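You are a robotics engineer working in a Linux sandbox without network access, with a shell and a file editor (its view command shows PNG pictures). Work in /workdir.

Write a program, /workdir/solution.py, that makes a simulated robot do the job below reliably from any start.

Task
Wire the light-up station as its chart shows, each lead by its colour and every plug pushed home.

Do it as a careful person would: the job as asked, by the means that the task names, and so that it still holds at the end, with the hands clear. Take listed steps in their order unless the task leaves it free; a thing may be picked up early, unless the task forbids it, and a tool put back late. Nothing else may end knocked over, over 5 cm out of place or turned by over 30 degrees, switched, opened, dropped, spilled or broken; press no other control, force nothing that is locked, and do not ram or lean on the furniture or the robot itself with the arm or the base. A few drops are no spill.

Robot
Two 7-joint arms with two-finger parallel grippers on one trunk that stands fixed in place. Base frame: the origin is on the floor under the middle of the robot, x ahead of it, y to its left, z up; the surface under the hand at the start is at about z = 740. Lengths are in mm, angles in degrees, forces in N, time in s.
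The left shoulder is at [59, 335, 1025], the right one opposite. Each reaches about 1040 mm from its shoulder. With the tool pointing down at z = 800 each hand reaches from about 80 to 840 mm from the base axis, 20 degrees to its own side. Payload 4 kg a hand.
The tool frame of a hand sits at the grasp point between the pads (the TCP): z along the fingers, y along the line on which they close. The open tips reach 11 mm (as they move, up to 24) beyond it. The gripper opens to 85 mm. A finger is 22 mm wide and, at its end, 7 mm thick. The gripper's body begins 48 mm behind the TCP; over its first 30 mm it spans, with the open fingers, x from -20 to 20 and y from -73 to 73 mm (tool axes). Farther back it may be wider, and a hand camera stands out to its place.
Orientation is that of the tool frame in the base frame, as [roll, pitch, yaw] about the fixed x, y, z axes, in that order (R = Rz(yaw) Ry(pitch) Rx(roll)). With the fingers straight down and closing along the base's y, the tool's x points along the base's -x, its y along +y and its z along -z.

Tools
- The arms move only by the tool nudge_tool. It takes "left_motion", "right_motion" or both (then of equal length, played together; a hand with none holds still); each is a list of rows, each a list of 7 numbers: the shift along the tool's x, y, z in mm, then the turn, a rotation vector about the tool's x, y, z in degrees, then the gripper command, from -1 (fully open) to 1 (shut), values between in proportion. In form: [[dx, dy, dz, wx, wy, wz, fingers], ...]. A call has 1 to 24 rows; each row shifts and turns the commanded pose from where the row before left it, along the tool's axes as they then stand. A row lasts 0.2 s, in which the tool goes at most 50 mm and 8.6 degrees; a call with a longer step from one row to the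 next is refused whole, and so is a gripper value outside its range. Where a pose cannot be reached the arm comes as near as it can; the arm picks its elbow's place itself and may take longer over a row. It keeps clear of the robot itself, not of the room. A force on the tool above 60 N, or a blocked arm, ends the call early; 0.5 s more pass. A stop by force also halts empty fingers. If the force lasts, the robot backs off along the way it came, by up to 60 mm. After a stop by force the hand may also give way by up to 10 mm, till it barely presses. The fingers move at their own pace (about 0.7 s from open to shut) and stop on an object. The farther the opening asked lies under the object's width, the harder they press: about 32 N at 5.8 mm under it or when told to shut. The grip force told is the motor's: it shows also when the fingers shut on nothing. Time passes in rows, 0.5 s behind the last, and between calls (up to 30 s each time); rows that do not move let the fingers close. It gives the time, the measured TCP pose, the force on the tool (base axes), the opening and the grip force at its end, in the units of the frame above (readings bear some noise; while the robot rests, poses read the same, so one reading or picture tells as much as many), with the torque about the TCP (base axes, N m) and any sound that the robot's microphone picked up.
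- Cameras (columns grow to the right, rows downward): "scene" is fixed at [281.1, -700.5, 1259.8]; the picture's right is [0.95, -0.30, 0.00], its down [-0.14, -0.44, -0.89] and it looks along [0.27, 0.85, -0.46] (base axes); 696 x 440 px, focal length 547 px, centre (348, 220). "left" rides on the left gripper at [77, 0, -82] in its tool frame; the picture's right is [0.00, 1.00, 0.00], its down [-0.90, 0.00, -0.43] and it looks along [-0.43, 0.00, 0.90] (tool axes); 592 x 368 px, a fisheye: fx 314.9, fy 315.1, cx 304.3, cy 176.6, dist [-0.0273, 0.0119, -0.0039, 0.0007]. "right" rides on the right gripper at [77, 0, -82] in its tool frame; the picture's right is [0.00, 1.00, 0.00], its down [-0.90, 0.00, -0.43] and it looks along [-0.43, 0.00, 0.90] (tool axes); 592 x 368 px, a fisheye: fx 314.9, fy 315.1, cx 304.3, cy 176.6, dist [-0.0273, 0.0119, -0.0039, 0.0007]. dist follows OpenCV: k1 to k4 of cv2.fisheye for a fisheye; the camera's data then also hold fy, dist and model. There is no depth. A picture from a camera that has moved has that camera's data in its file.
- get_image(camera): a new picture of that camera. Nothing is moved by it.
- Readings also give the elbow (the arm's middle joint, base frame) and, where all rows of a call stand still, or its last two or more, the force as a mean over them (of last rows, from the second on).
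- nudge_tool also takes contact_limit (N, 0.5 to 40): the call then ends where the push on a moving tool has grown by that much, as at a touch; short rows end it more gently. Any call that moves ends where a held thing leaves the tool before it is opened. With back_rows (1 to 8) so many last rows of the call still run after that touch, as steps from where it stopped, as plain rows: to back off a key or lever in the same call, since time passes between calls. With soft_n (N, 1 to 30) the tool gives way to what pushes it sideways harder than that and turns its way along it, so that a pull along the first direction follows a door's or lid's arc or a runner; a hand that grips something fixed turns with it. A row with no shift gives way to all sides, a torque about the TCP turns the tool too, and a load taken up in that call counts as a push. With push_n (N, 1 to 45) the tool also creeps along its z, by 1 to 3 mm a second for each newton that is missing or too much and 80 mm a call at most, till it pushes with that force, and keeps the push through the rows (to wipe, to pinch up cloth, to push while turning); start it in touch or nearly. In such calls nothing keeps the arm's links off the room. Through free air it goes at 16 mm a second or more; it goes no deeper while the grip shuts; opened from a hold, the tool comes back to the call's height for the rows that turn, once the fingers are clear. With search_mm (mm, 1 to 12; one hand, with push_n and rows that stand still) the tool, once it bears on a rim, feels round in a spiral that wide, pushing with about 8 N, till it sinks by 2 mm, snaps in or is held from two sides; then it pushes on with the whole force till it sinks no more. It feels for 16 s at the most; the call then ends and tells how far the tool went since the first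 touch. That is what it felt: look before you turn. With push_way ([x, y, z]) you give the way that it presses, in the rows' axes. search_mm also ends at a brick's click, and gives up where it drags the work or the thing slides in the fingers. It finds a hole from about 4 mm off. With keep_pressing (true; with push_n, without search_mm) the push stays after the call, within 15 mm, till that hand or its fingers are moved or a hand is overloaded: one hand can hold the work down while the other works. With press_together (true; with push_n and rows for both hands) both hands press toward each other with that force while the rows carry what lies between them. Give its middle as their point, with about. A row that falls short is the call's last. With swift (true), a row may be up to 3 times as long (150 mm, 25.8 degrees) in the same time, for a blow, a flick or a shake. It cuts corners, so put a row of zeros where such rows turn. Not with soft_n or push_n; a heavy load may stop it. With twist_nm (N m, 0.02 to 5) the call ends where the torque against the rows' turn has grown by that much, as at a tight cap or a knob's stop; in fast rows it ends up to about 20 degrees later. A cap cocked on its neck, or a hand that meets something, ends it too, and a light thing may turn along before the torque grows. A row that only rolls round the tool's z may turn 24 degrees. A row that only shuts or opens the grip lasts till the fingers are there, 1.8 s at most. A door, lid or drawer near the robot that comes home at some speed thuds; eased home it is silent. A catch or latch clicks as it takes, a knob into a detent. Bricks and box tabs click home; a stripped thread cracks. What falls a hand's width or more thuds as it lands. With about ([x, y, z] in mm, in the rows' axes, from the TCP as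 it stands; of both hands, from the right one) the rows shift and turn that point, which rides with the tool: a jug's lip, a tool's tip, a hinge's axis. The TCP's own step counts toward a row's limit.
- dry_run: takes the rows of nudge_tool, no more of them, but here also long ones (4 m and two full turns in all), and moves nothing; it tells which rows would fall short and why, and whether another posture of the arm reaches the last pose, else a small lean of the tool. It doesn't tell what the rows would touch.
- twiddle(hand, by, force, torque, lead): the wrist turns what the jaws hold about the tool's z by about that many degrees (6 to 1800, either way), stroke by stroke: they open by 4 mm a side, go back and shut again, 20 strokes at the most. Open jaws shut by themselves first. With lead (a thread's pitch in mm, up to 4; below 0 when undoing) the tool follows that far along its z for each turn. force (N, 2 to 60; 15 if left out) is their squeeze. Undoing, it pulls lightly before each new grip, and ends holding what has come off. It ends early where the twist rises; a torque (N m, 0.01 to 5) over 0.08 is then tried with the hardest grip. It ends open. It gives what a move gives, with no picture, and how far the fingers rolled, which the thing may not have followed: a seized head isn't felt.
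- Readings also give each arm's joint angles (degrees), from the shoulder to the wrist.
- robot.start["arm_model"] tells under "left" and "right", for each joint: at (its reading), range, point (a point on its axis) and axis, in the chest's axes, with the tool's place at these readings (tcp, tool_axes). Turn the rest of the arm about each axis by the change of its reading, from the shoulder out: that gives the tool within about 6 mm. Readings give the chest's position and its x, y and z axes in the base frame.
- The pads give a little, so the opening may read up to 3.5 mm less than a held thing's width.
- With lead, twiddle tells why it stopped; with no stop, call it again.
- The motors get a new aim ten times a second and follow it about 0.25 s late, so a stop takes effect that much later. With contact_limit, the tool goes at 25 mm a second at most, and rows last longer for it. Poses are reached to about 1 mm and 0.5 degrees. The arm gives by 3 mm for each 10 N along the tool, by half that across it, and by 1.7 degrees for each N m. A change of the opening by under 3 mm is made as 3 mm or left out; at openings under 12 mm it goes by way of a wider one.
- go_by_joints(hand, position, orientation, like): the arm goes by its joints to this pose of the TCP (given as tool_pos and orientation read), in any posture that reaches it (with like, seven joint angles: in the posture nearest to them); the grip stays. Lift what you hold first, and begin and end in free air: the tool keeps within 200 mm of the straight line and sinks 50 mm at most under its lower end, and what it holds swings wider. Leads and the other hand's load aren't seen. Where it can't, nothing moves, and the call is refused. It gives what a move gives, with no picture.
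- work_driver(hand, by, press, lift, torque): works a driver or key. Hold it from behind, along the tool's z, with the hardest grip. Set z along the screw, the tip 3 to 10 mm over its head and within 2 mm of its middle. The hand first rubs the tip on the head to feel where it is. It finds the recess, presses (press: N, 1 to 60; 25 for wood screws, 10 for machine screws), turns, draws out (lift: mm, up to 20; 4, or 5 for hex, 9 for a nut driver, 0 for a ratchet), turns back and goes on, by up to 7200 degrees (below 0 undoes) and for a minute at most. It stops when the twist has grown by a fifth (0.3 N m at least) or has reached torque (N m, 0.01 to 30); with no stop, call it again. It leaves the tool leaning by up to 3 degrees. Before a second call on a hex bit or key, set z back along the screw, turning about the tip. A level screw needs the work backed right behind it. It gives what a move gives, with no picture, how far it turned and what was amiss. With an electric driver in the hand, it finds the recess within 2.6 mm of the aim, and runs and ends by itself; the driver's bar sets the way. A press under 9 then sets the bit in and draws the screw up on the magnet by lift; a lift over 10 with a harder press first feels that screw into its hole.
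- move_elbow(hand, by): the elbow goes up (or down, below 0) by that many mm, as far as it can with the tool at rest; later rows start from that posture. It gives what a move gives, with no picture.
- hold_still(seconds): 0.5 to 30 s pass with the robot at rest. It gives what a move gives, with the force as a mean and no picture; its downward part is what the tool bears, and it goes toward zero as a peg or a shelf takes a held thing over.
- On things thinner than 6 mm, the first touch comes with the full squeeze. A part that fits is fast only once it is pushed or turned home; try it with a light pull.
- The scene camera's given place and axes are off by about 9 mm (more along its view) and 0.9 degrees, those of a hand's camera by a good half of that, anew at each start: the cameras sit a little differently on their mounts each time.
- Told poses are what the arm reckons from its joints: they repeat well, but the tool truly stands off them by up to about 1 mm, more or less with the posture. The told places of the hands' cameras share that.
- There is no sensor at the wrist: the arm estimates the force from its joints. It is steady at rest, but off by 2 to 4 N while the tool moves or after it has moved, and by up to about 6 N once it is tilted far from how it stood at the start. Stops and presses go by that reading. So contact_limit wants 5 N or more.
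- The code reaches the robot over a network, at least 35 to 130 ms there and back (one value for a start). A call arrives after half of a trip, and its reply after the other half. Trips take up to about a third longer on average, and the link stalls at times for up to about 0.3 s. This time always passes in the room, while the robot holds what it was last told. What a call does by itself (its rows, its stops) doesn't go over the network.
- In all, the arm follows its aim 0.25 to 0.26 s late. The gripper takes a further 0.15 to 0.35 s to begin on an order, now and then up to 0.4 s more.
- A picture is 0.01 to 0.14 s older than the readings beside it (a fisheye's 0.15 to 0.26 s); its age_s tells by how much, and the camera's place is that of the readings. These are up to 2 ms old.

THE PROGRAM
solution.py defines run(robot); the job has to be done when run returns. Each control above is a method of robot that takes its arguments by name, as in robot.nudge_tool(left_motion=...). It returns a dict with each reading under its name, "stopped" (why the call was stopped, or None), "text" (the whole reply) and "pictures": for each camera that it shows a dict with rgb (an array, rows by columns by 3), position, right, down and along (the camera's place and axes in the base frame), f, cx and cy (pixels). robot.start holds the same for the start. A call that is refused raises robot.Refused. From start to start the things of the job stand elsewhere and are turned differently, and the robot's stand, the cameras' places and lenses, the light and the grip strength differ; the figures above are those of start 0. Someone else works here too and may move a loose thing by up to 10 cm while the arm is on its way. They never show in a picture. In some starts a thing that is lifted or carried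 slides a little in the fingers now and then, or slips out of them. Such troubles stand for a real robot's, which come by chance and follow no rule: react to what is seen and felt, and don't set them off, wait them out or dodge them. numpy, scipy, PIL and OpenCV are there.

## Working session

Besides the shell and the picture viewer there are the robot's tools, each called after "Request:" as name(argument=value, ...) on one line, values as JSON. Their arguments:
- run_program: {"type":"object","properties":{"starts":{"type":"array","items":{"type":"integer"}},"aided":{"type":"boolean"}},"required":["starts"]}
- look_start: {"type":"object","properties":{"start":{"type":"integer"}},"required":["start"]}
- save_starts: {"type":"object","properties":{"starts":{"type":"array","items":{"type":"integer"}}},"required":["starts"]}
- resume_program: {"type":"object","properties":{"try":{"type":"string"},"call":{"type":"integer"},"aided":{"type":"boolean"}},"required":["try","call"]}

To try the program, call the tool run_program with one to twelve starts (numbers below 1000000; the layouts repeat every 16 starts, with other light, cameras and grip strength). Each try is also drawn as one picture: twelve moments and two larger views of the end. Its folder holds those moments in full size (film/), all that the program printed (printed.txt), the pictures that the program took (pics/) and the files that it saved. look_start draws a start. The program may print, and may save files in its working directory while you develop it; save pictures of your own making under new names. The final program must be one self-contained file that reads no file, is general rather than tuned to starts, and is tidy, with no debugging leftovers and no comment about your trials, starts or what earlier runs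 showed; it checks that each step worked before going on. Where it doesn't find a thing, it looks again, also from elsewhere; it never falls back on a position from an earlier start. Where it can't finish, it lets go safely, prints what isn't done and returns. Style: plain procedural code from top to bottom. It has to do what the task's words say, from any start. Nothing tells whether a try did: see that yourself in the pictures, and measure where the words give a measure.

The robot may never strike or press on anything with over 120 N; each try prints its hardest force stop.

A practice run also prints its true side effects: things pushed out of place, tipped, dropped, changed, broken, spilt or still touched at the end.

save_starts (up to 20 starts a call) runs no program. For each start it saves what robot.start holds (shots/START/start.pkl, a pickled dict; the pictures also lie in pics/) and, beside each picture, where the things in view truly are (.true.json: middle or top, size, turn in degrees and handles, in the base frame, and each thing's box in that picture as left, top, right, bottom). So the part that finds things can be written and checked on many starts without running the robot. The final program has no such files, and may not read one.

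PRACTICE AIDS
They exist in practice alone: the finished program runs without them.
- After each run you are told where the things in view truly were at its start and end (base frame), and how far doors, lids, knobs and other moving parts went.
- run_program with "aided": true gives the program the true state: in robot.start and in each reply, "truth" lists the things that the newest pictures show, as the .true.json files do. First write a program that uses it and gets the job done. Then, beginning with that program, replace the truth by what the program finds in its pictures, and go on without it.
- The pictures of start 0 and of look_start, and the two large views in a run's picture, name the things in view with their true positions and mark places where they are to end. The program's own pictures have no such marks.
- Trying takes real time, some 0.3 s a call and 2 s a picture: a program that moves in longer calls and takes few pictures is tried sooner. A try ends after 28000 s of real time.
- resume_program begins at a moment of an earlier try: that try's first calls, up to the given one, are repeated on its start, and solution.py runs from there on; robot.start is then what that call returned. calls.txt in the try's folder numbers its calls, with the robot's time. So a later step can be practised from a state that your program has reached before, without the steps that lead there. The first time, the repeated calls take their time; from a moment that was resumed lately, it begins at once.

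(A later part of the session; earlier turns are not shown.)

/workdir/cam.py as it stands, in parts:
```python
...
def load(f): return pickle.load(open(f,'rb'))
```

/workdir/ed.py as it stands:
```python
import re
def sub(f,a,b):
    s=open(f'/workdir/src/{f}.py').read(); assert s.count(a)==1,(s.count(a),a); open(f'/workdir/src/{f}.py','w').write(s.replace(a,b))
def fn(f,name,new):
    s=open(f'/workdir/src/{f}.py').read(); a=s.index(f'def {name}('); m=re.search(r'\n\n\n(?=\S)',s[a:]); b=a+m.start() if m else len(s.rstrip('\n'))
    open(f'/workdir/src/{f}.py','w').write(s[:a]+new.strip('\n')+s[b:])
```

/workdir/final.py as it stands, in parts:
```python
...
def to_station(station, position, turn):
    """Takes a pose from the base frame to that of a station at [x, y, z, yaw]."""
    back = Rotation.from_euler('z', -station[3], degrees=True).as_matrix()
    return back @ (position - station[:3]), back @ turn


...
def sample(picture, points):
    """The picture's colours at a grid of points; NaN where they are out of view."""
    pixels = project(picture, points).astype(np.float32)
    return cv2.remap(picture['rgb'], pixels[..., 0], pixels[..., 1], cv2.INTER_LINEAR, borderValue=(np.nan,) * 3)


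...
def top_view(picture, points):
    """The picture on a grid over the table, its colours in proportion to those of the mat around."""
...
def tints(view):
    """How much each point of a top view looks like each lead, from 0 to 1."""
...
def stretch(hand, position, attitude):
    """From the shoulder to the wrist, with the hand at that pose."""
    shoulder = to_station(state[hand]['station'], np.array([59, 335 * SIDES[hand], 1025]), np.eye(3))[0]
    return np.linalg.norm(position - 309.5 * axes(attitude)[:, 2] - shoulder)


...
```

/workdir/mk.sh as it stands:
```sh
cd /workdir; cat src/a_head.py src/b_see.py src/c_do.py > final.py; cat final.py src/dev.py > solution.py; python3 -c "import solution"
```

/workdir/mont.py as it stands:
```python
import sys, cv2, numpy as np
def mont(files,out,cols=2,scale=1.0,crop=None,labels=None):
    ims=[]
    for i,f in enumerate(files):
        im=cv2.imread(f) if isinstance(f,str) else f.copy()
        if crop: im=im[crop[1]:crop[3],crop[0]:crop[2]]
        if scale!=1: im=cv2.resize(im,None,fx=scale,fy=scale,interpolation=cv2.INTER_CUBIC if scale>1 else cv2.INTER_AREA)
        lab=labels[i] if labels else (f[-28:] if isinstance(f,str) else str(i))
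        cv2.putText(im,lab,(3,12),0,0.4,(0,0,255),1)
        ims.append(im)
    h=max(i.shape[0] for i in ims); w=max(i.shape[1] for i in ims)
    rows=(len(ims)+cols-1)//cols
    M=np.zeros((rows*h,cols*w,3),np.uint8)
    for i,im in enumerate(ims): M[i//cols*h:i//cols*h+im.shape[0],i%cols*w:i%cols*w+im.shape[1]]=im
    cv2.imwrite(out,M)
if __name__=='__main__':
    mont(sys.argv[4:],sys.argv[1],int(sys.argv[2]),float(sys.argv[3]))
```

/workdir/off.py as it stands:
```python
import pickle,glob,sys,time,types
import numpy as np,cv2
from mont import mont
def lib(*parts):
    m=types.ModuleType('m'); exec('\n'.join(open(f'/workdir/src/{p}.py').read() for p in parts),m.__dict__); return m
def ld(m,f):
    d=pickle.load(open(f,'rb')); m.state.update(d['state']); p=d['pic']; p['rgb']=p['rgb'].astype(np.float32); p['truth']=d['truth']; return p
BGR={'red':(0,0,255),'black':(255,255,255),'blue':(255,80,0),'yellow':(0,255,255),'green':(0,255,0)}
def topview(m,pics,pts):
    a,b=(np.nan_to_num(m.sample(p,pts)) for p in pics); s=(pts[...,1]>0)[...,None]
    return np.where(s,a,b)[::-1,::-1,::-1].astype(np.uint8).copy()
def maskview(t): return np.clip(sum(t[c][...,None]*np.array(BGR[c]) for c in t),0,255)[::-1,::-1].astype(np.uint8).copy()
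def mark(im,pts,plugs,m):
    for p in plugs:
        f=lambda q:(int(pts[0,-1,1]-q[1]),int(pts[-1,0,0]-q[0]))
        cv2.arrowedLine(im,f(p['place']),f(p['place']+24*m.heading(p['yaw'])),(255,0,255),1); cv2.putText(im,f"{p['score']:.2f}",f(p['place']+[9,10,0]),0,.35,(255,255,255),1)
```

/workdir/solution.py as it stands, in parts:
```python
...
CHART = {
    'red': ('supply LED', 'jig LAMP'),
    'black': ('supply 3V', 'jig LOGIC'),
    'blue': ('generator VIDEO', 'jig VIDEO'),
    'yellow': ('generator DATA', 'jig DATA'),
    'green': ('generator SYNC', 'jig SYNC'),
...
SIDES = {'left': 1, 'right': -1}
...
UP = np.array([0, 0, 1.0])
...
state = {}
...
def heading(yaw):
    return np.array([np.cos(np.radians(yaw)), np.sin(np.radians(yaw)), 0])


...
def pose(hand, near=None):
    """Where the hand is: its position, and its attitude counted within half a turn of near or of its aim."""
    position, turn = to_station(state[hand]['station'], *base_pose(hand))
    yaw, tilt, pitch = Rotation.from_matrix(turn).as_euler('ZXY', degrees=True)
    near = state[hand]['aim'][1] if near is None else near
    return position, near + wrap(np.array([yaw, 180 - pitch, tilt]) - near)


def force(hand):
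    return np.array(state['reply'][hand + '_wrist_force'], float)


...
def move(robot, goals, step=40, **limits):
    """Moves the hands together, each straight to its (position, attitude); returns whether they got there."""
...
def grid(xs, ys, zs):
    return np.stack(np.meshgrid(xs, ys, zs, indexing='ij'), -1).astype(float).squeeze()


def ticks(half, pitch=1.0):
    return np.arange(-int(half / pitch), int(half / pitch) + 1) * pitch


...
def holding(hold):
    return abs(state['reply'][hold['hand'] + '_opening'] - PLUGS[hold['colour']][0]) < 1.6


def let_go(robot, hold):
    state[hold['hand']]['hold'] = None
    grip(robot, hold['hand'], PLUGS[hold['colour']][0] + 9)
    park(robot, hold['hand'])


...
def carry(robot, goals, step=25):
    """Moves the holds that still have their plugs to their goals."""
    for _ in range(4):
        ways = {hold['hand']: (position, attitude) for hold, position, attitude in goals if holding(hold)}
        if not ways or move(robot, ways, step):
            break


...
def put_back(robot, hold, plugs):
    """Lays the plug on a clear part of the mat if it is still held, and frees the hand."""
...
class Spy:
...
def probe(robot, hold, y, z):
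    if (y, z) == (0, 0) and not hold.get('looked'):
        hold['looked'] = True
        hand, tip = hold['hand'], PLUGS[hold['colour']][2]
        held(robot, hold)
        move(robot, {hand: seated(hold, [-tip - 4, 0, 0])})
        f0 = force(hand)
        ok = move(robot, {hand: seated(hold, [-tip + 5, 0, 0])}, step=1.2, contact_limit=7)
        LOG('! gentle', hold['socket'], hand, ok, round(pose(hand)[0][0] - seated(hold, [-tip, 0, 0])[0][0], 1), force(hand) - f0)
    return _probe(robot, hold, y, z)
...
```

```bash
cd /workdir && cp sol_039.py solution.py; for d in runs/047*; do echo $d; grep -E '^! (held|gentle)|^< probe|^< press' $d/log.txt | sed -E 's/< probe (-?[0-9]+\.[0-9]).*/p\1/; s/< press /=/; s/! gentle//; s/ +/ /g' | tr '\n' ' ' | sed 's/! held/\n/g'; echo; done; cat > t17.py <<'E'
from off import *
m=lib('a_head','b_see')
ims=[];L=[]
for d in sys.argv[1:]:
  for f in sorted(glob.glob(f'runs/{d}/p*_held_*')):
    p=ld(m,f); h=m.state['now']
    ims.append(cv2.resize(p['rgb'][160:320,264:344,::-1].astype(np.uint8),None,fx=2,fy=2,interpolation=cv2.INTER_CUBIC)); L.append(f"{int(h['square'][0])} {int(h['square'][1])}")
mont(ims,'v/a.png',10,1.0,labels=L)
E
python3 t17.py 047_start700010 047_start700015 047_start12
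```

```text
runs/047_start12

 red [0. 0. 0.] (array([ 1.1, 1.3, -19.1]), 94, 172.0)  supply LED left True 3.6 [-1.7 0.5 -0.2] p3.6 =True 
 red [ 0. 10. 0.] (array([ 6.3, -0.5, -24.5]), 91, 22.0)  jig LAMP right True 4.7 [-2.8 -0.6 -0.1] p12.9 =True 
 black [0. 0. 0.] (array([ 1.6, 1.5, -23.2]), 90, -90.0)  supply 3V left False 3.4 [0.4 0.8 2.2] p4.3 =True 
 black [ 0. 10. 0.] (array([ 3.9, -0.4, -24.3]), 90, -90.0)  jig LOGIC right True 5.7 [-1. -0.5 0.4] p14.6 =True 
 blue [0. 0. 0.] (array([ 3. , -0.5, -23.1]), 90, -90.0)  generator VIDEO right True 3.1 [-3.2 -1.7 2.1] p5.9 =True 
 blue [ 0. 10. -0.] (array([ 7.5, 1.6, -24.9]), 90, -90.0)  jig VIDEO left True 3.5 [-2.8 -0.4 2. ] p6.8 =True 
 yellow [0. 0. 0.] (array([ 4.9, -0.9, -21.3]), 90, -90.0)  generator DATA right True 4.0 [ 0. 0.1 -1.3] p11.0 =True 
 yellow [ 0. 0. -0.] (array([ 6.4, 1. , -22.1]), 90, -90.0)  jig DATA left True 3.8 [-2.2 0.6 0. ] p14.0 =True 
 green [0. 0. 0.] (array([ 4.8, -0.1, -22.5]), 90, -90.0)  generator SYNC right True 4.3 [ 0.1 -0.4 0.6] p16.9 =True 
 green [0. 0. 0.] (array([ 6. , 1.7, -23.5]), 90, -90.0)  jig SYNC left True 4.5 [-0.7 1.7 1.4] p14.6 =True 
runs/047_start160012

 red [0. 0. 0.] (array([ 2.7, -0.1, -19.3]), 94, -173.0)  supply LED left False 1.4 [-1. -0.2 1.4] p1.5 p1.3 p10.5 =True 
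 red [ 0. 10. 0.] (array([ 6.7, -0.3, -23.4]), 91, 12.0)  jig LAMP right True 3.1 [-3.3 1. -1.5] p6.5 =True 
 black [0. 0. 0.] (array([ 1.8, -0.4, -22.9]), 91, -90.0)  supply 3V left True 3.0 [-1.9 1. -1.5] p11.5 =True 
 black [ 0. 10. 0.] (array([ 5.5, -0.4, -24. ]), 91, -90.0)  jig LOGIC right True 3.9 [-3.2 1.7 -0.5] p12.1 =True 
 blue [0. 0. 0.] (array([ 3.4, -0.3, -22.3]), 90, -90.0)  generator VIDEO right True 2.0 [-5.2 -1.3 0. ] p4.9 =True 
 blue [ 0. 10. -0.] (array([ 6.3, 0.5, -24.2]), 90, -89.0)  jig VIDEO left True 3.1 [-4.5 -0.2 0.9] p5.4 =True 
 yellow [0. 0. 0.] (array([ 3.7, -0.5, -23.8]), 90, -90.0)  generator DATA right True 4.4 [-3. -1.6 0.9] p15.0 =True 
 yellow [ 0. 0. -0.] (array([ 4.4, -0.5, -22.8]), 90, -90.0)  jig DATA left True 4.0 [-2.3 0.6 1.2] p11.1 =True 
 green [0. 0. 0.] (array([ 3.6, 0.2, -22.6]), 90, -90.0)  generator SYNC right True 5.0 [-2.4 0.3 -0.3] p16.5 =True 
 green [0. 0. 0.] (array([ 4.4, 0.1, -22.9]), 90, -90.0)  jig SYNC left True 4.5 [-2.5 -0.4 1.5] p16.0 =True 
runs/047_start700008

 red [0. 0. 0.] (array([ 3.1, 0.6, -22.2]), 90, -89.0)  supply LED left True 2.4 [-4.2 1.2 0.1] p6.1 =True 
 red [ 0. 10. 0.] (array([ 5.5, 0.4, -23.3]), 88, -90.0)  jig LAMP right True 4.3 [-1.7 -0.2 1.6] p11.9 =True 
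 blue [0. 0. 0.] (array([ 2.4, 0.7, -23.4]), 90, -90.0)  generator VIDEO right True 3.1 [-3.4 -1.7 1.2] p6.2 =True 
 blue [ 0. 10. -0.] (array([ 7.9, 0.5, -25. ]), 94, -90.0)  jig VIDEO left True 2.9 [-3.2 1.1 -2.2] p5.4 =True 
 black [0. 0. 0.] (array([ 2. , 0.5, -21.8]), 90, -90.0)  supply 3V left True 4.1 [-4.2 -0.4 0.5] p12.1 =True 
 black [ 0. 10. 0.] (array([ 5.1, 0.2, -23.5]), 90, -90.0)  jig LOGIC right False 3.3 [ 1.5 0.2 -1.6] p8.3 =True 
 yellow [0. 0. 0.] (array([ 4.3, 0.9, -23. ]), 93, -90.0)  generator DATA right True 4.1 [-4. 0.9 5.2] p11.2 =True 
 yellow [ 0. 0. -0.] (array([ 7.3, 0.7, -24.3]), 94, -90.0)  jig DATA left True 2.4 [-4.1 -1.1 0. ] p7.5 =True 
 green [0. 0. 0.] (array([ 4.2, 0.1, -22.1]), 90, -90.0)  generator SYNC right True 4.2 [-2. 0.9 -0.2] p16.2 =True 
 green [0. 0. 0.] (array([ 4.5, 0.5, -24. ]), 95, -90.0)  jig SYNC left True 4.4 [-1.7 -1.3 -1.8] p10.5 =True 
runs/047_start700010

 blue [0. 0. 0.] (array([ 1.6, 0.3, -23.9]), 90, -90.0)  generator VIDEO right False 2.3 [-0.3 -0.1 0. ] p6.8 =True 
 blue [ 0. 20. -0.] (array([ 11.1, 1.3, -25. ]), 90, -89.0)  jig VIDEO left True 3.5 [-4.1 1.1 2.2] p6.9 =True 
 red [0. 0. 0.] (array([ 3.1, 0.8, -22.8]), 90, -90.0)  supply LED left True 2.8 [-4.2 1.2 1.9] p6.4 =True 
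 red [ 0. 10. 0.] (array([ 4.8, -0.6, -24.3]), 93, -90.0)  jig LAMP right True 3.9 [ 0.3 2.2 -2.2] p12.9 =True 
 yellow [0. 0. 0.] (array([ 3.9, 0.2, -22.2]), 90, -90.0)  generator DATA right True 3.9 [-0.4 1.1 -1.6] p10.7 =True 
 yellow [ 0. 20. -0.] (array([ 12. , 0.4, -26. ]), 90, -90.0)  jig DATA left True 5.2 [-2.2 0.7 1.9] p16.8 =True 
 black [0. 0. 0.] (array([ 1.1, 0.8, -22.5]), 90, -90.0)  supply 3V left True 4.1 [-3.4 -1.4 -1.1] p12.2 =True 
 black [ 0. 10. 0.] (array([ 5.4, 0.2, -24.3]), 90, -90.0)  jig LOGIC right True 4.7 [-1.5 -1.2 1.6] p12.7 =True 
 green [0. 0. 0.] (array([ 4.8, 0. , -23.3]), 90, -90.0)  generator SYNC right True 4.7 [-2. 2.1 2.6] p16.1 =True 
 green [ 0. 10. 0.] (array([ 10.3, 0.4, -24.4]), 92, -90.0)  jig SYNC left True 3.8 [-1.7 -0.5 -1.3] p10.6 =True 
runs/047_start700014

 blue [0. 0. 0.] (array([ 3.6, 0.2, -23.6]), 90, -90.0)  generator VIDEO right True 3.1 [-3. -0.9 2.8] p10.4 =True 
 blue [ 0. 10. -2.8] (array([ 6.9, -0.8, -24.3]), 90, -89.0)  jig VIDEO left True 3.5 [-2.9 3.5 0.7] p6.4 =True 
 red [0. 0. 0.] (array([ 2.5, 0.7, -23. ]), 90, -90.0)  supply LED left True 4.0 [-3.6 -0.6 3. ] p11.0 =True 
 red [0. 0. 0.] (array([ 1.4, -0.4, -22.6]), 90, -90.0)  jig LAMP right True 3.8 [-4.1 0.7 2.1] p8.7 =True 
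 black [0. 0. 0.] (array([ 2.4, -0.2, -21.6]), 90, -90.0)  supply 3V left True 4.2 [-4. 0.9 -1.1] p11.4 =True 
 black [ 0. 10. 0.] (array([ 4.9, -0.1, -25. ]), 93, -90.0)  jig LOGIC right True 4.7 [-1.4 -0.6 -1.8] p13.6 =True 
 yellow [0. 0. 0.] (array([ 4.7, 0.2, -23.2]), 90, -90.0)  generator DATA right True 4.6 [-1.3 1.6 1.3] p15.1 =True 
 yellow [ 0. 10. -0.] (array([ 8.9, 0.6, -24.9]), 92, -90.0)  jig DATA left True 4.0 [-2.8 1.1 -0.4] p9.2 =True 
 green [0. 0. 0.] (array([ 4.9, -0.3, -23.9]), 90, -90.0)  generator SYNC right True 4.7 [0.2 3.7 1.4] p12.3 =True 
 green [0. 0. 0.] (array([ 4.6, 0.4, -23.3]), 90, -90.0)  jig SYNC left True 4.6 [-0.5 0.2 -0.2] p13.0 =True 
runs/047_start700015

 red [0. 0. 0.] (array([ 3.4, 0.4, -23. ]), 90, -90.0)  supply LED left True 3.0 [-5.8 0.7 1.9] p6.6 =True 
 red [0. 0. 0.] (array([ 2.4, 0. , -21.6]), 90, -90.0)  jig LAMP right True 3.0 [-2.8 -0.1 0.2] p7.3 =True 
 blue [0. 0. 0.] (array([ 1.6, 0.1, -24.3]), 90, -90.0)  generator VIDEO right True 4.1 [-0.9 0.8 -0.6] p12.9 =True 
 blue [ 0. 20. -0.] (array([ 9.9, 0.1, -25.2]), 90, -90.0)  jig VIDEO left True 3.9 [-2.1 1. 0.9] p5.4 =True 
 black [0. 0. 0.] (array([ 3.3, -0.2, -22.6]), 90, -90.0)  supply 3V left True 3.5 [-5.1 0.4 0.6] p10.7 =True 
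 black [0. 0. 0.] (array([ 2.3, -0.7, -21.8]), 90, -91.0)  jig LOGIC right True 3.1 [-1.9 -2.1 0.4] p7.2 =True 
 yellow [0. 0. 0.] (array([ 3.5, 0.1, -23.7]), 90, -90.0)  generator DATA right True 4.3 [ 0.1 -0.9 -0.2] p16.5 =True 
 yellow [ 0. 10. -0.] (array([ 8.9, -0.4, -23.2]), 90, -89.0)  jig DATA left False 3.2 [-0.3 0.8 -1.3] p11.7 =True 
 green [0. 0. 0.] (array([ 4.4, -0.2, -24.5]), 90, -91.0)  generator SYNC right True 4.5 [-1. 1.1 0.9] p12.9 =True 
 green [ 0. 10. 0.] (array([ 8.5, -0.3, -24.6]), 90, -90.0)  jig SYNC left True 4.6 [ 0.8 -0.8 0.6] p12.2 =True 
```

View /workdir/v/a.png

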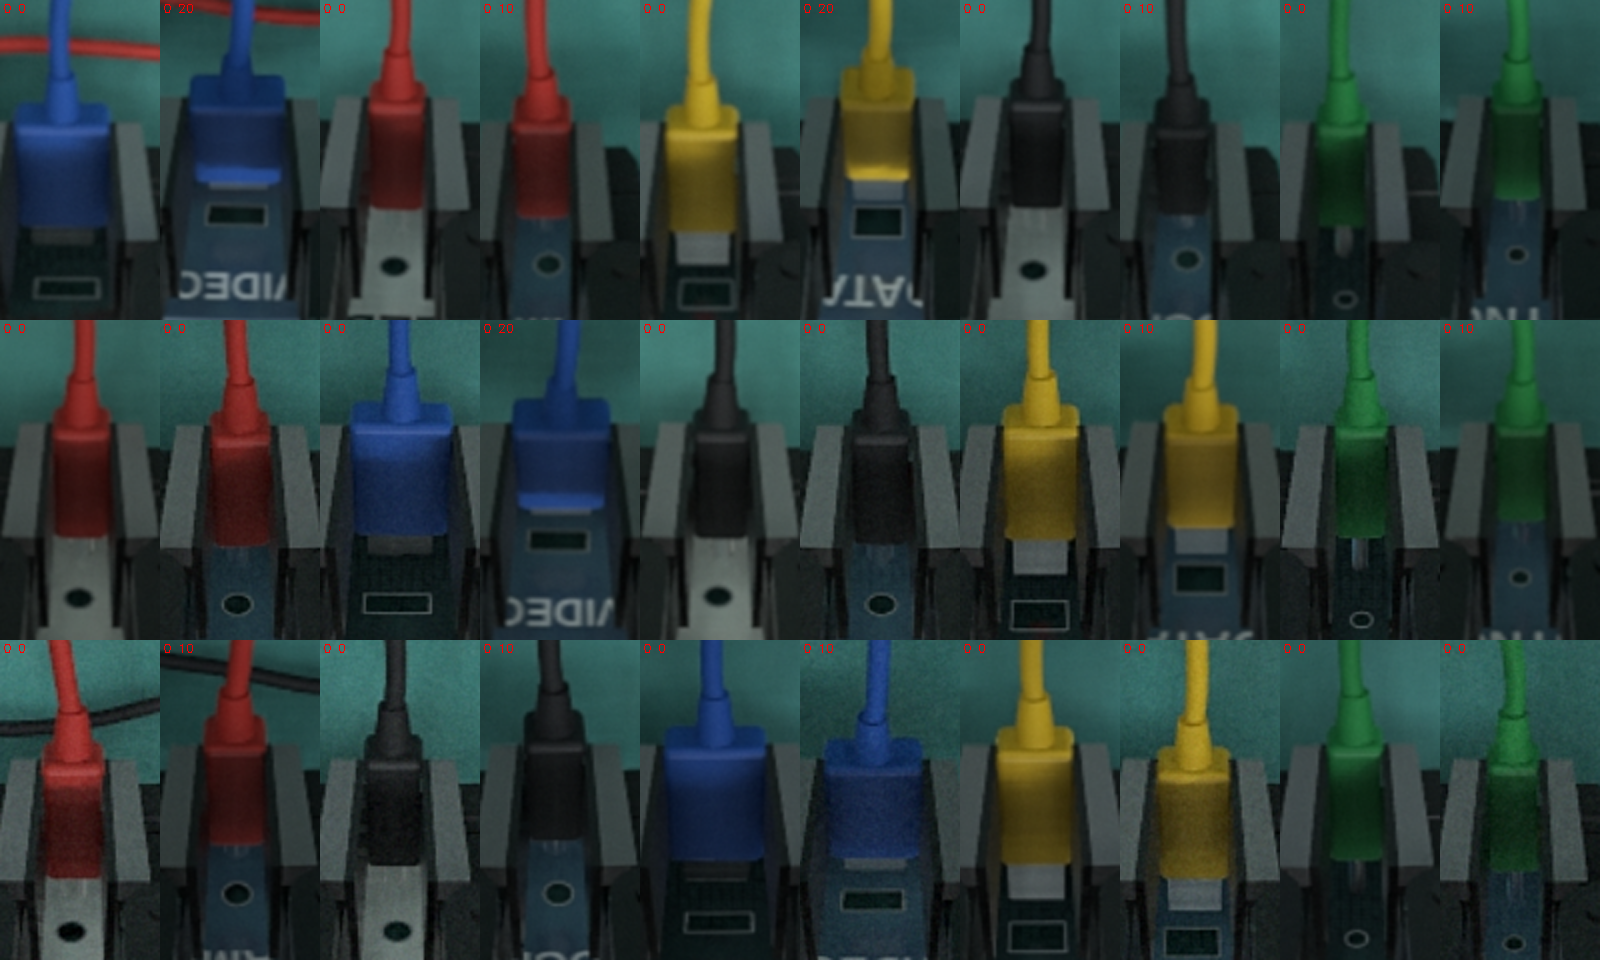

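```bash
cd /workdir && python3 - <<'E'
from ed import *
fn('c_do','lay_down','''
def lay_down(robot, hold):
    """Lowers the plug onto the mat where the hand is, if it is still held, and frees the hand."""
    hand = hold['hand']
    position, attitude = state[hand]['aim']
    position = np.array([*position[:2], hold['position'][2] + 0.5])
    carry(robot, [(hold, position + 25 * UP, attitude)])
    if holding(hold) and not move(robot, {hand: (position, attitude)}, step=3, contact_limit=8):
        # A plug that touches early hangs tail down in the fingers; drawing it forward levels it on the mat.
        forward = heading(attitude[0] + hold['square'][0])
        move(robot, {hand: (position + 20 * forward, attitude)}, step=2, contact_limit=20)
    let_go(robot, hold)
''')
E
cat > src/x_lay.py <<'E'


import glob
def tell(robot, hand, what):
    robot.hold_still(seconds=0.5); r = robot.get_image(camera=hand)
    print(what, pose(hand)[0], force(hand), [(t['centre'], t.get('yaw'), t.get('tilt'), t.get('foot_top_z')) for t in r.get('truth', []) if t['name'] == 'blue plug'])
def run(robot):
    robot = Spy(robot)
    d = pickle.load(open(sorted(glob.glob('/workdir/runs/047_start700010/p*_held_right.pkl'))[0], 'rb')); state.update(d['state']); state['reply'] = robot._r.start
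    for hand in SIDES: state[hand]['aim'] = pose(hand)
    hold = state['right']['hold']
    _let = let_go
    def lg(robot, hold):
        tell(robot, hold['hand'], 'before let go'); _let(robot, hold)
    globals()['let_go'] = lg
    put_back(robot, hold, [])
    move(robot, {'right': ([-150, -130, 200], [0, 0, 0])})
    tell(robot, 'right', 'after')
E
sh mk.sh; cat src/x_lay.py >> solution.py; python3 -c "import solution"
```

```text
(no output)
```

Request:
resume_program(try="040_start700010", call=127, aided=true)

```text
start 700010: the program crashed; ended at 157 s after 2 calls; force stops 0; side effects: lw blue lead a is still touched; lw blue lead b is still touched; picture: runs/048_start700010/film.png
truly, at the start (base frame, mm): red lead middle [669.0, -22.0, 742.0]; red plug middle [681.0, 179.0, 746.0], turned -4.0 degrees; red plug middle [655.0, -223.0, 746.0], turned 176.0 degrees; blue lead middle [599.0, -95.0, 742.0]; blue plug middle [607.0, 106.0, 745.0], turned -2.0 degrees; blue plug middle [590.0, -295.0, 745.0], turned 178.0 degrees; black lead middle [563.0, -31.0, 742.0]; black plug middle [561.0, 170.0, 746.0], turned 0.0 degrees; black plug middle [562.0, -233.0, 746.0], turned -180.0 degrees; yellow lead middle [518.0, -62.0, 742.0]; yellow plug middle [517.0, 141.0, 746.0], turned 0.0 degrees; yellow plug middle [517.0, -265.0, 746.0], turned -180.0 degrees; green lead middle [478.0, -10.0, 742.0]; green plug middle [484.0, 193.0, 745.0], turned -2.0 degrees; green plug middle [470.0, -214.0, 745.0], turned 178.0 degrees
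truly, at the end (base frame, mm): red lead middle [655.0, -21.0, 742.0]; red plug middle [657.0, 179.0, 746.0], turned -2.0 degrees; red plug middle [631.0, -220.0, 746.0], turned 176.0 degrees; blue lead middle [515.0, -69.0, 780.0]; blue plug middle [524.0, 99.0, 834.0], turned -30.0 degrees; blue plug middle [621.0, -182.0, 791.0], turned -90.0 degrees; black lead middle [563.0, -31.0, 742.0]; black plug middle [561.0, 170.0, 746.0], turned 0.0 degrees; black plug middle [562.0, -233.0, 746.0], turned -180.0 degrees; yellow lead middle [517.0, -62.0, 742.0]; yellow plug middle [517.0, 141.0, 746.0], turned 0.0 degrees; yellow plug middle [517.0, -265.0, 746.0], turned -180.0 degrees; green lead middle [478.0, -10.0, 742.0]; green plug middle [484.0, 193.0, 745.0], turned -2.0 degrees; green plug middle [470.0, -214.0, 745.0], turned 178.0 degrees; black die plate middle [650.0, -490.0, 745.0], turned -93.0 degrees
Traceback (most recent call last):
  File "solution.py", line 1012, in run
    put_back(robot, hold, [])
    ~~~~~~~~^^^^^^^^^^^^^^^^^
  File "solution.py", line 991, in g
    r = f(*a, **k)
  File "solution.py", line 747, in put_back
    spot = clear_spot(plug, [other for other in plugs if other['colour'] != colour], [colour])[0]
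           ~~~~~~~~~~^^^^^^^^^^^^^^^^^^^^^^^^^^^^^^^^^^^^^^^^^^^^^^^^^^^^^^^^^^^^^^^^^^^^^^^^^
  File "solution.py", line 595, in clear_spot
    tint, points = state['map']
                   ~~~~~^^^^^^^
KeyError: 'map'
```

```bash
cd /workdir && cut -c1-190 runs/048*/log.txt | sed 's/J\[[^]]*\]//'; python3 - <<'E'
import glob,cv2
from mont import mont
mont([cv2.imread(f) for f in sorted(glob.glob('runs/048*/pics/*_right.png'))],'v/a.png',2,1.0)
E
```

```text
> put_back <r blue generator VIDEO [-92.   0.   0.]>
  156 carry r [ -42.7 -132.4   56.8] [-0.   0.8  0.1] F[ 1.4 -1.1 -1.1] o20.1  
  157 carry r [ -89.3 -131.9   79.6] [-0.   0.2 -0.3] F[-1.  -1.4 -2.1] o20.1  Traceback (most recent call last):
  File "<stdin>", line 3, in <module>
  File "/workdir/mont.py", line 11, in mont
    h=max(i.shape[0] for i in ims); w=max(i.shape[1] for i in ims)
ValueError: max() iterable argument is empty
```

View /workdir/v/a.png

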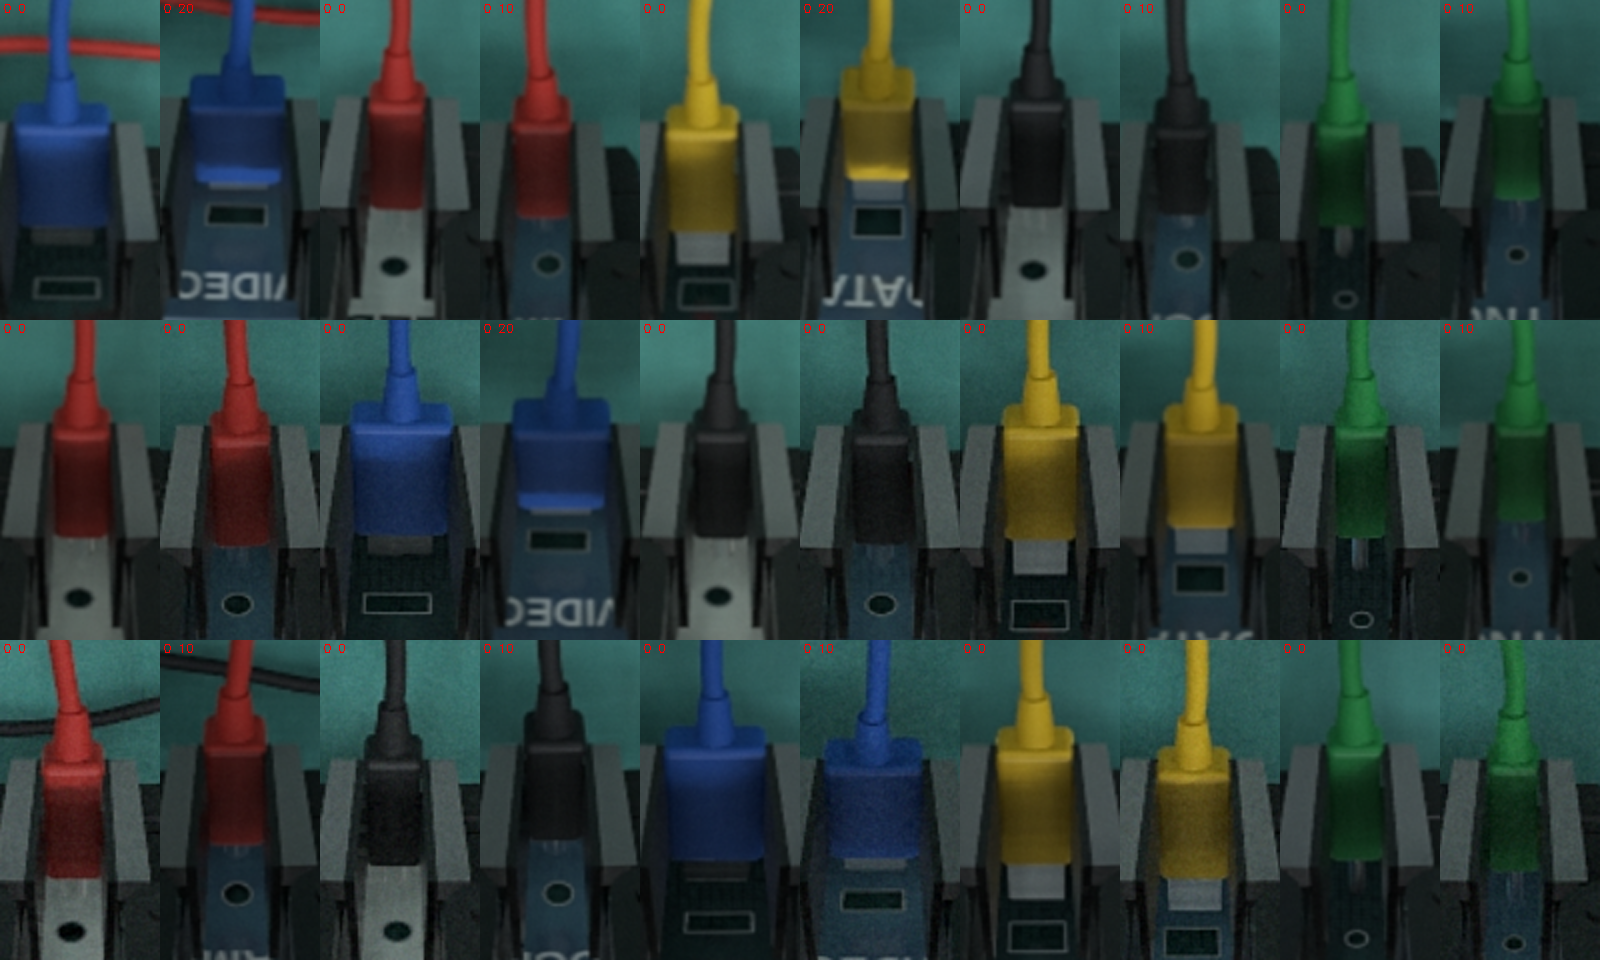

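```bash
cd /workdir && python3 - <<'E'
from ed import *
sub('x_lay',"    hold = state['right']['hold']\n","    hold = state['right']['hold']\n    P = grid(np.arange(-330, 0), ticks(330), 6); state['map'] = {c: np.zeros(P.shape[:2], np.float32) for c in CHART}, P\n")
E
sh mk.sh; cat src/x_lay.py >> solution.py; python3 -c "import solution"
```

```text
(no output)
```

Request:
resume_program(try="040_start700010", call=127, aided=true)

```text
start 700010: the program ran to its end; ended at 175 s after 14 calls; force stops 0; side effects: lw blue lead a is still touched; picture: runs/049_start700010/film.png
truly, at the start (base frame, mm): red lead middle [669.0, -22.0, 742.0]; red plug middle [681.0, 179.0, 746.0], turned -4.0 degrees; red plug middle [655.0, -223.0, 746.0], turned 176.0 degrees; blue lead middle [599.0, -95.0, 742.0]; blue plug middle [607.0, 106.0, 745.0], turned -2.0 degrees; blue plug middle [590.0, -295.0, 745.0], turned 178.0 degrees; black lead middle [563.0, -31.0, 742.0]; black plug middle [561.0, 170.0, 746.0], turned 0.0 degrees; black plug middle [562.0, -233.0, 746.0], turned -180.0 degrees; yellow lead middle [518.0, -62.0, 742.0]; yellow plug middle [517.0, 141.0, 746.0], turned 0.0 degrees; yellow plug middle [517.0, -265.0, 746.0], turned -180.0 degrees; green lead middle [478.0, -10.0, 742.0]; green plug middle [484.0, 193.0, 745.0], turned -2.0 degrees; green plug middle [470.0, -214.0, 745.0], turned 178.0 degrees
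truly, at the end (base frame, mm): red lead middle [655.0, -21.0, 742.0]; red plug middle [657.0, 179.0, 746.0], turned -2.0 degrees; red plug middle [634.0, -221.0, 746.0], turned 179.0 degrees; blue lead middle [517.0, -69.0, 777.0]; blue plug middle [524.0, 99.0, 835.0], turned -30.0 degrees; blue plug middle [630.0, -165.0, 757.0], turned -75.0 degrees; black lead middle [563.0, -31.0, 742.0]; black plug middle [561.0, 170.0, 746.0], turned 0.0 degrees; black plug middle [562.0, -233.0, 746.0], turned -180.0 degrees; yellow lead middle [517.0, -62.0, 742.0]; yellow plug middle [517.0, 141.0, 746.0], turned 0.0 degrees; yellow plug middle [517.0, -265.0, 746.0], turned -180.0 degrees; green lead middle [478.0, -10.0, 742.0]; green plug middle [484.0, 193.0, 745.0], turned -2.0 degrees; green plug middle [470.0, -214.0, 745.0], turned 178.0 degrees; brass guide plate middle [550.0, -495.0, 744.0], turned -86.0 degrees
before let go [ -71.3 -129.3   35.7] [-4.2 -3.2 11.3] [([524.0, 99.0, 835.0], -30.0, 90, [829.0, 840.0]), ([636.0, -179.0, 753.0], -90.0, 119, [738.0, 769.0])]
after [-150.5 -130.   199.6] [-0.4 -1.4 -2.4] [([524.0, 99.0, 835.0], -30.0, 90, [829.0, 840.0]), ([630.0, -165.0, 757.0], -75.0, 123, [735.0, 779.0])]
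```

```bash
cd /workdir && cut -c1-190 runs/049*/log.txt | sed 's/J\[[^]]*\]//'
```

```text
> put_back <r blue generator VIDEO [-92.   0.   0.]>
  156 carry r [ -42.8 -132.1   56.4] [-0.   0.8  0.1] F[ 1.5 -1.1 -1.1] o20.1  
  157 carry r [ -89.1 -132.5   80.4] [-0.   0.2 -0.3] F[-0.6 -1.3 -2.3] o20.1  
  158 carry r [ -89.3 -129.7   80. ] [-0.   0.3  0.2] F[-0.1 -1.9 -2. ] o20.1  
  159 carry r [ -88.3 -130.5   55.2] [-0.   0.4  0.2] F[ 1.1 -1.9  0.2] o20.1  
  160 lay_down r [ -87.4 -129.9   53.3] [-0.   0.4  0.1] F[-0.3 -1.6  3. ] o20.1  stopped in row 5 (right hand): the force on the tool changed by as muc
  164 lay_down r [ -71.3 -129.3   35.7] [-0.  -0.1  0.1] F[-4.2 -3.2 11.3] o20.1  
  167 let_go r [ -72.1 -129.2   36.2] [ 0.1 -0.2  0.1] F[ 0.3 -0.2 -2.5] o28.8  
  168 rise r [ -70.8 -130.2  128.8] [-0.   0.4 -0.1] F[-0.7 -1.4 -1.3] o28.8  
  171 park r [-239.1 -328.8  238.3] [-44.9  -0.1  -0.2] F[ 0.5 -0.5 -2.1] o28.8  
< put_back None
  173 run r [-150.5 -130.   199.6] [0.2 0.  0.1] F[-0.4 -1.4 -2.4] o28.8  
```

```bash
cd /workdir && cp sol_039.py solution.py; python3 - <<'E'
import glob,cv2
from mont import mont
F=sorted(glob.glob('runs/049*/pics/*_right.png')); G=sorted(glob.glob('runs/049*/film/*'))
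print(F,G[-3:])
mont([cv2.imread(f) for f in F]+[cv2.resize(cv2.imread(G[-1]),(592,368))],'v/a.png',3,1.0)
E
```

```text
['runs/049_start700010/pics/164_right.png', 'runs/049_start700010/pics/171_right.png'] ['runs/049_start700010/film/09_173s.png', 'runs/049_start700010/film/10_175s.png', 'runs/049_start700010/film/11_175s.png']
```

View /workdir/v/a.png

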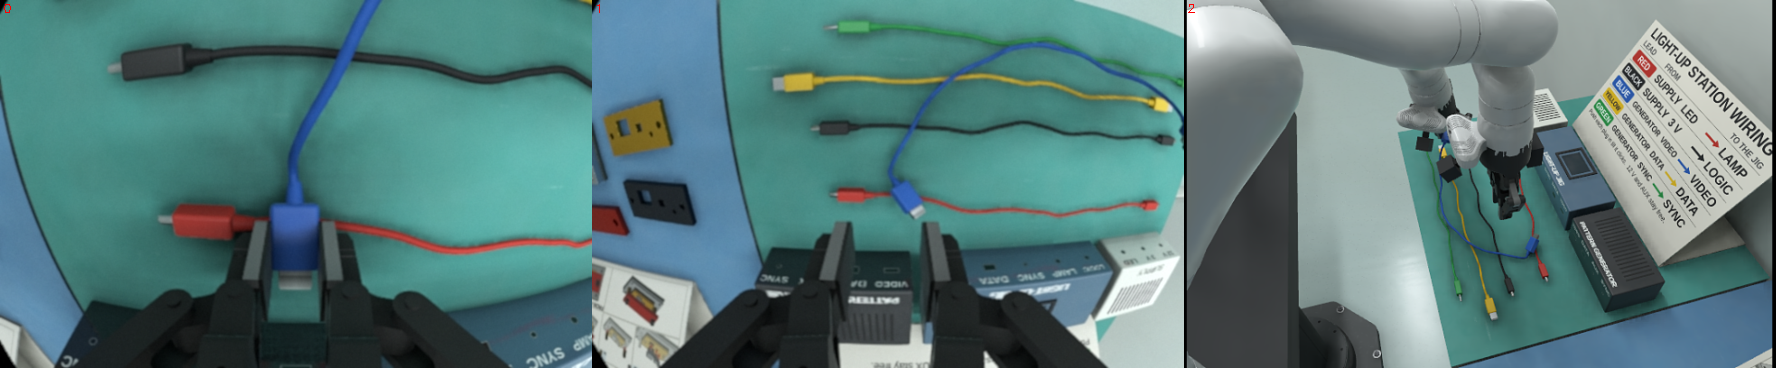

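```bash
cd /workdir && cat > t18.py <<'E'
from off import *
import json,re
from scipy.spatial.transform import Rotation
m=lib('a_head','b_see')
def prof(p,h):
    pos,turn=m.to_station(m.state[p['hand']]['station'],*p['tool'])
    xs=-np.arange(26,60,.5)
    P=pos+turn@h['shoulder']+m.grid(xs,m.ticks(25,.5),0)
    v=m.top_view(p,P); t=m.tints(v)[h['colour']]
    w=t[:,30:-30].sum(1)*.5
    return -xs,w,np.nan_to_num(m.sample(p,P))[::-1,20:-20,::-1].astype(np.uint8),t[::-1,20:-20]
R=[]
for f in sorted(x for a in sys.argv[1:] for x in glob.glob(f'runs/{a}/p*_held_*')):
    p=ld(m,f); h=m.state['now']; c=p['tool'][0]
    T=min([t for t in p['truth'] if t['name']==h['colour']+' plug'],key=lambda t:np.linalg.norm(t['centre']-c))
    R.append((h['colour'],int(h['square'][1]),T['tilt']-90,*prof(p,h)))
ld(m,sorted(glob.glob('runs/047_start700010/p*_held_right.pkl'))[0]); h=m.state['now']
for r,tilt in (('045',17),('046',22),('042',23),('043',46)):
    f=glob.glob(f'runs/{r}_start700010/pics/*_right.json')[0]; c=json.load(open(f)); p=dict(c); p['rgb']=cv2.imread(f[:-4]+'png')[...,::-1].astype(np.float32).copy()
    place,view=m.state['right']['mount']; V=np.column_stack([c['right'],c['down'],c['along']]); T=V@view.T
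    p['hand']='right'; p['tool']=(np.array(c['position'])-T@place,T)
    R.append(('blue',0,tilt,*prof(p,h)))
R.sort(key=lambda r:r[:3])
pickle.dump([r[:5] for r in R],open('v/prof.pkl','wb'))
W=np.full((5*190,1500,3),255,np.uint8)
for c,l,t,x,w,im,tt in R:
    i=list(m.PLUGS).index(c); j=min(abs(l)//10,2)
    pts=np.stack([j*500+(x-26)*14,i*190+185-np.clip(w,0,13)*14],-1).astype(np.int32)
    cv2.polylines(W,[pts],False,(0,0,255) if t>8 else (0,160,255) if t>2 else (0,0,0),1,cv2.LINE_AA)
    cv2.putText(W,f'{c} lean {l}',(j*500+300,i*190+20),0,.5,(255,0,0),1)
    for k in (30,35,40,45,50): cv2.putText(W,str(k),(j*500+(k-26)*14-8,i*190+185),0,.35,(255,0,0),1)
cv2.imwrite('v/a.png',W)
E
python3 t18.py '047*'
```

```text
(no output)
```

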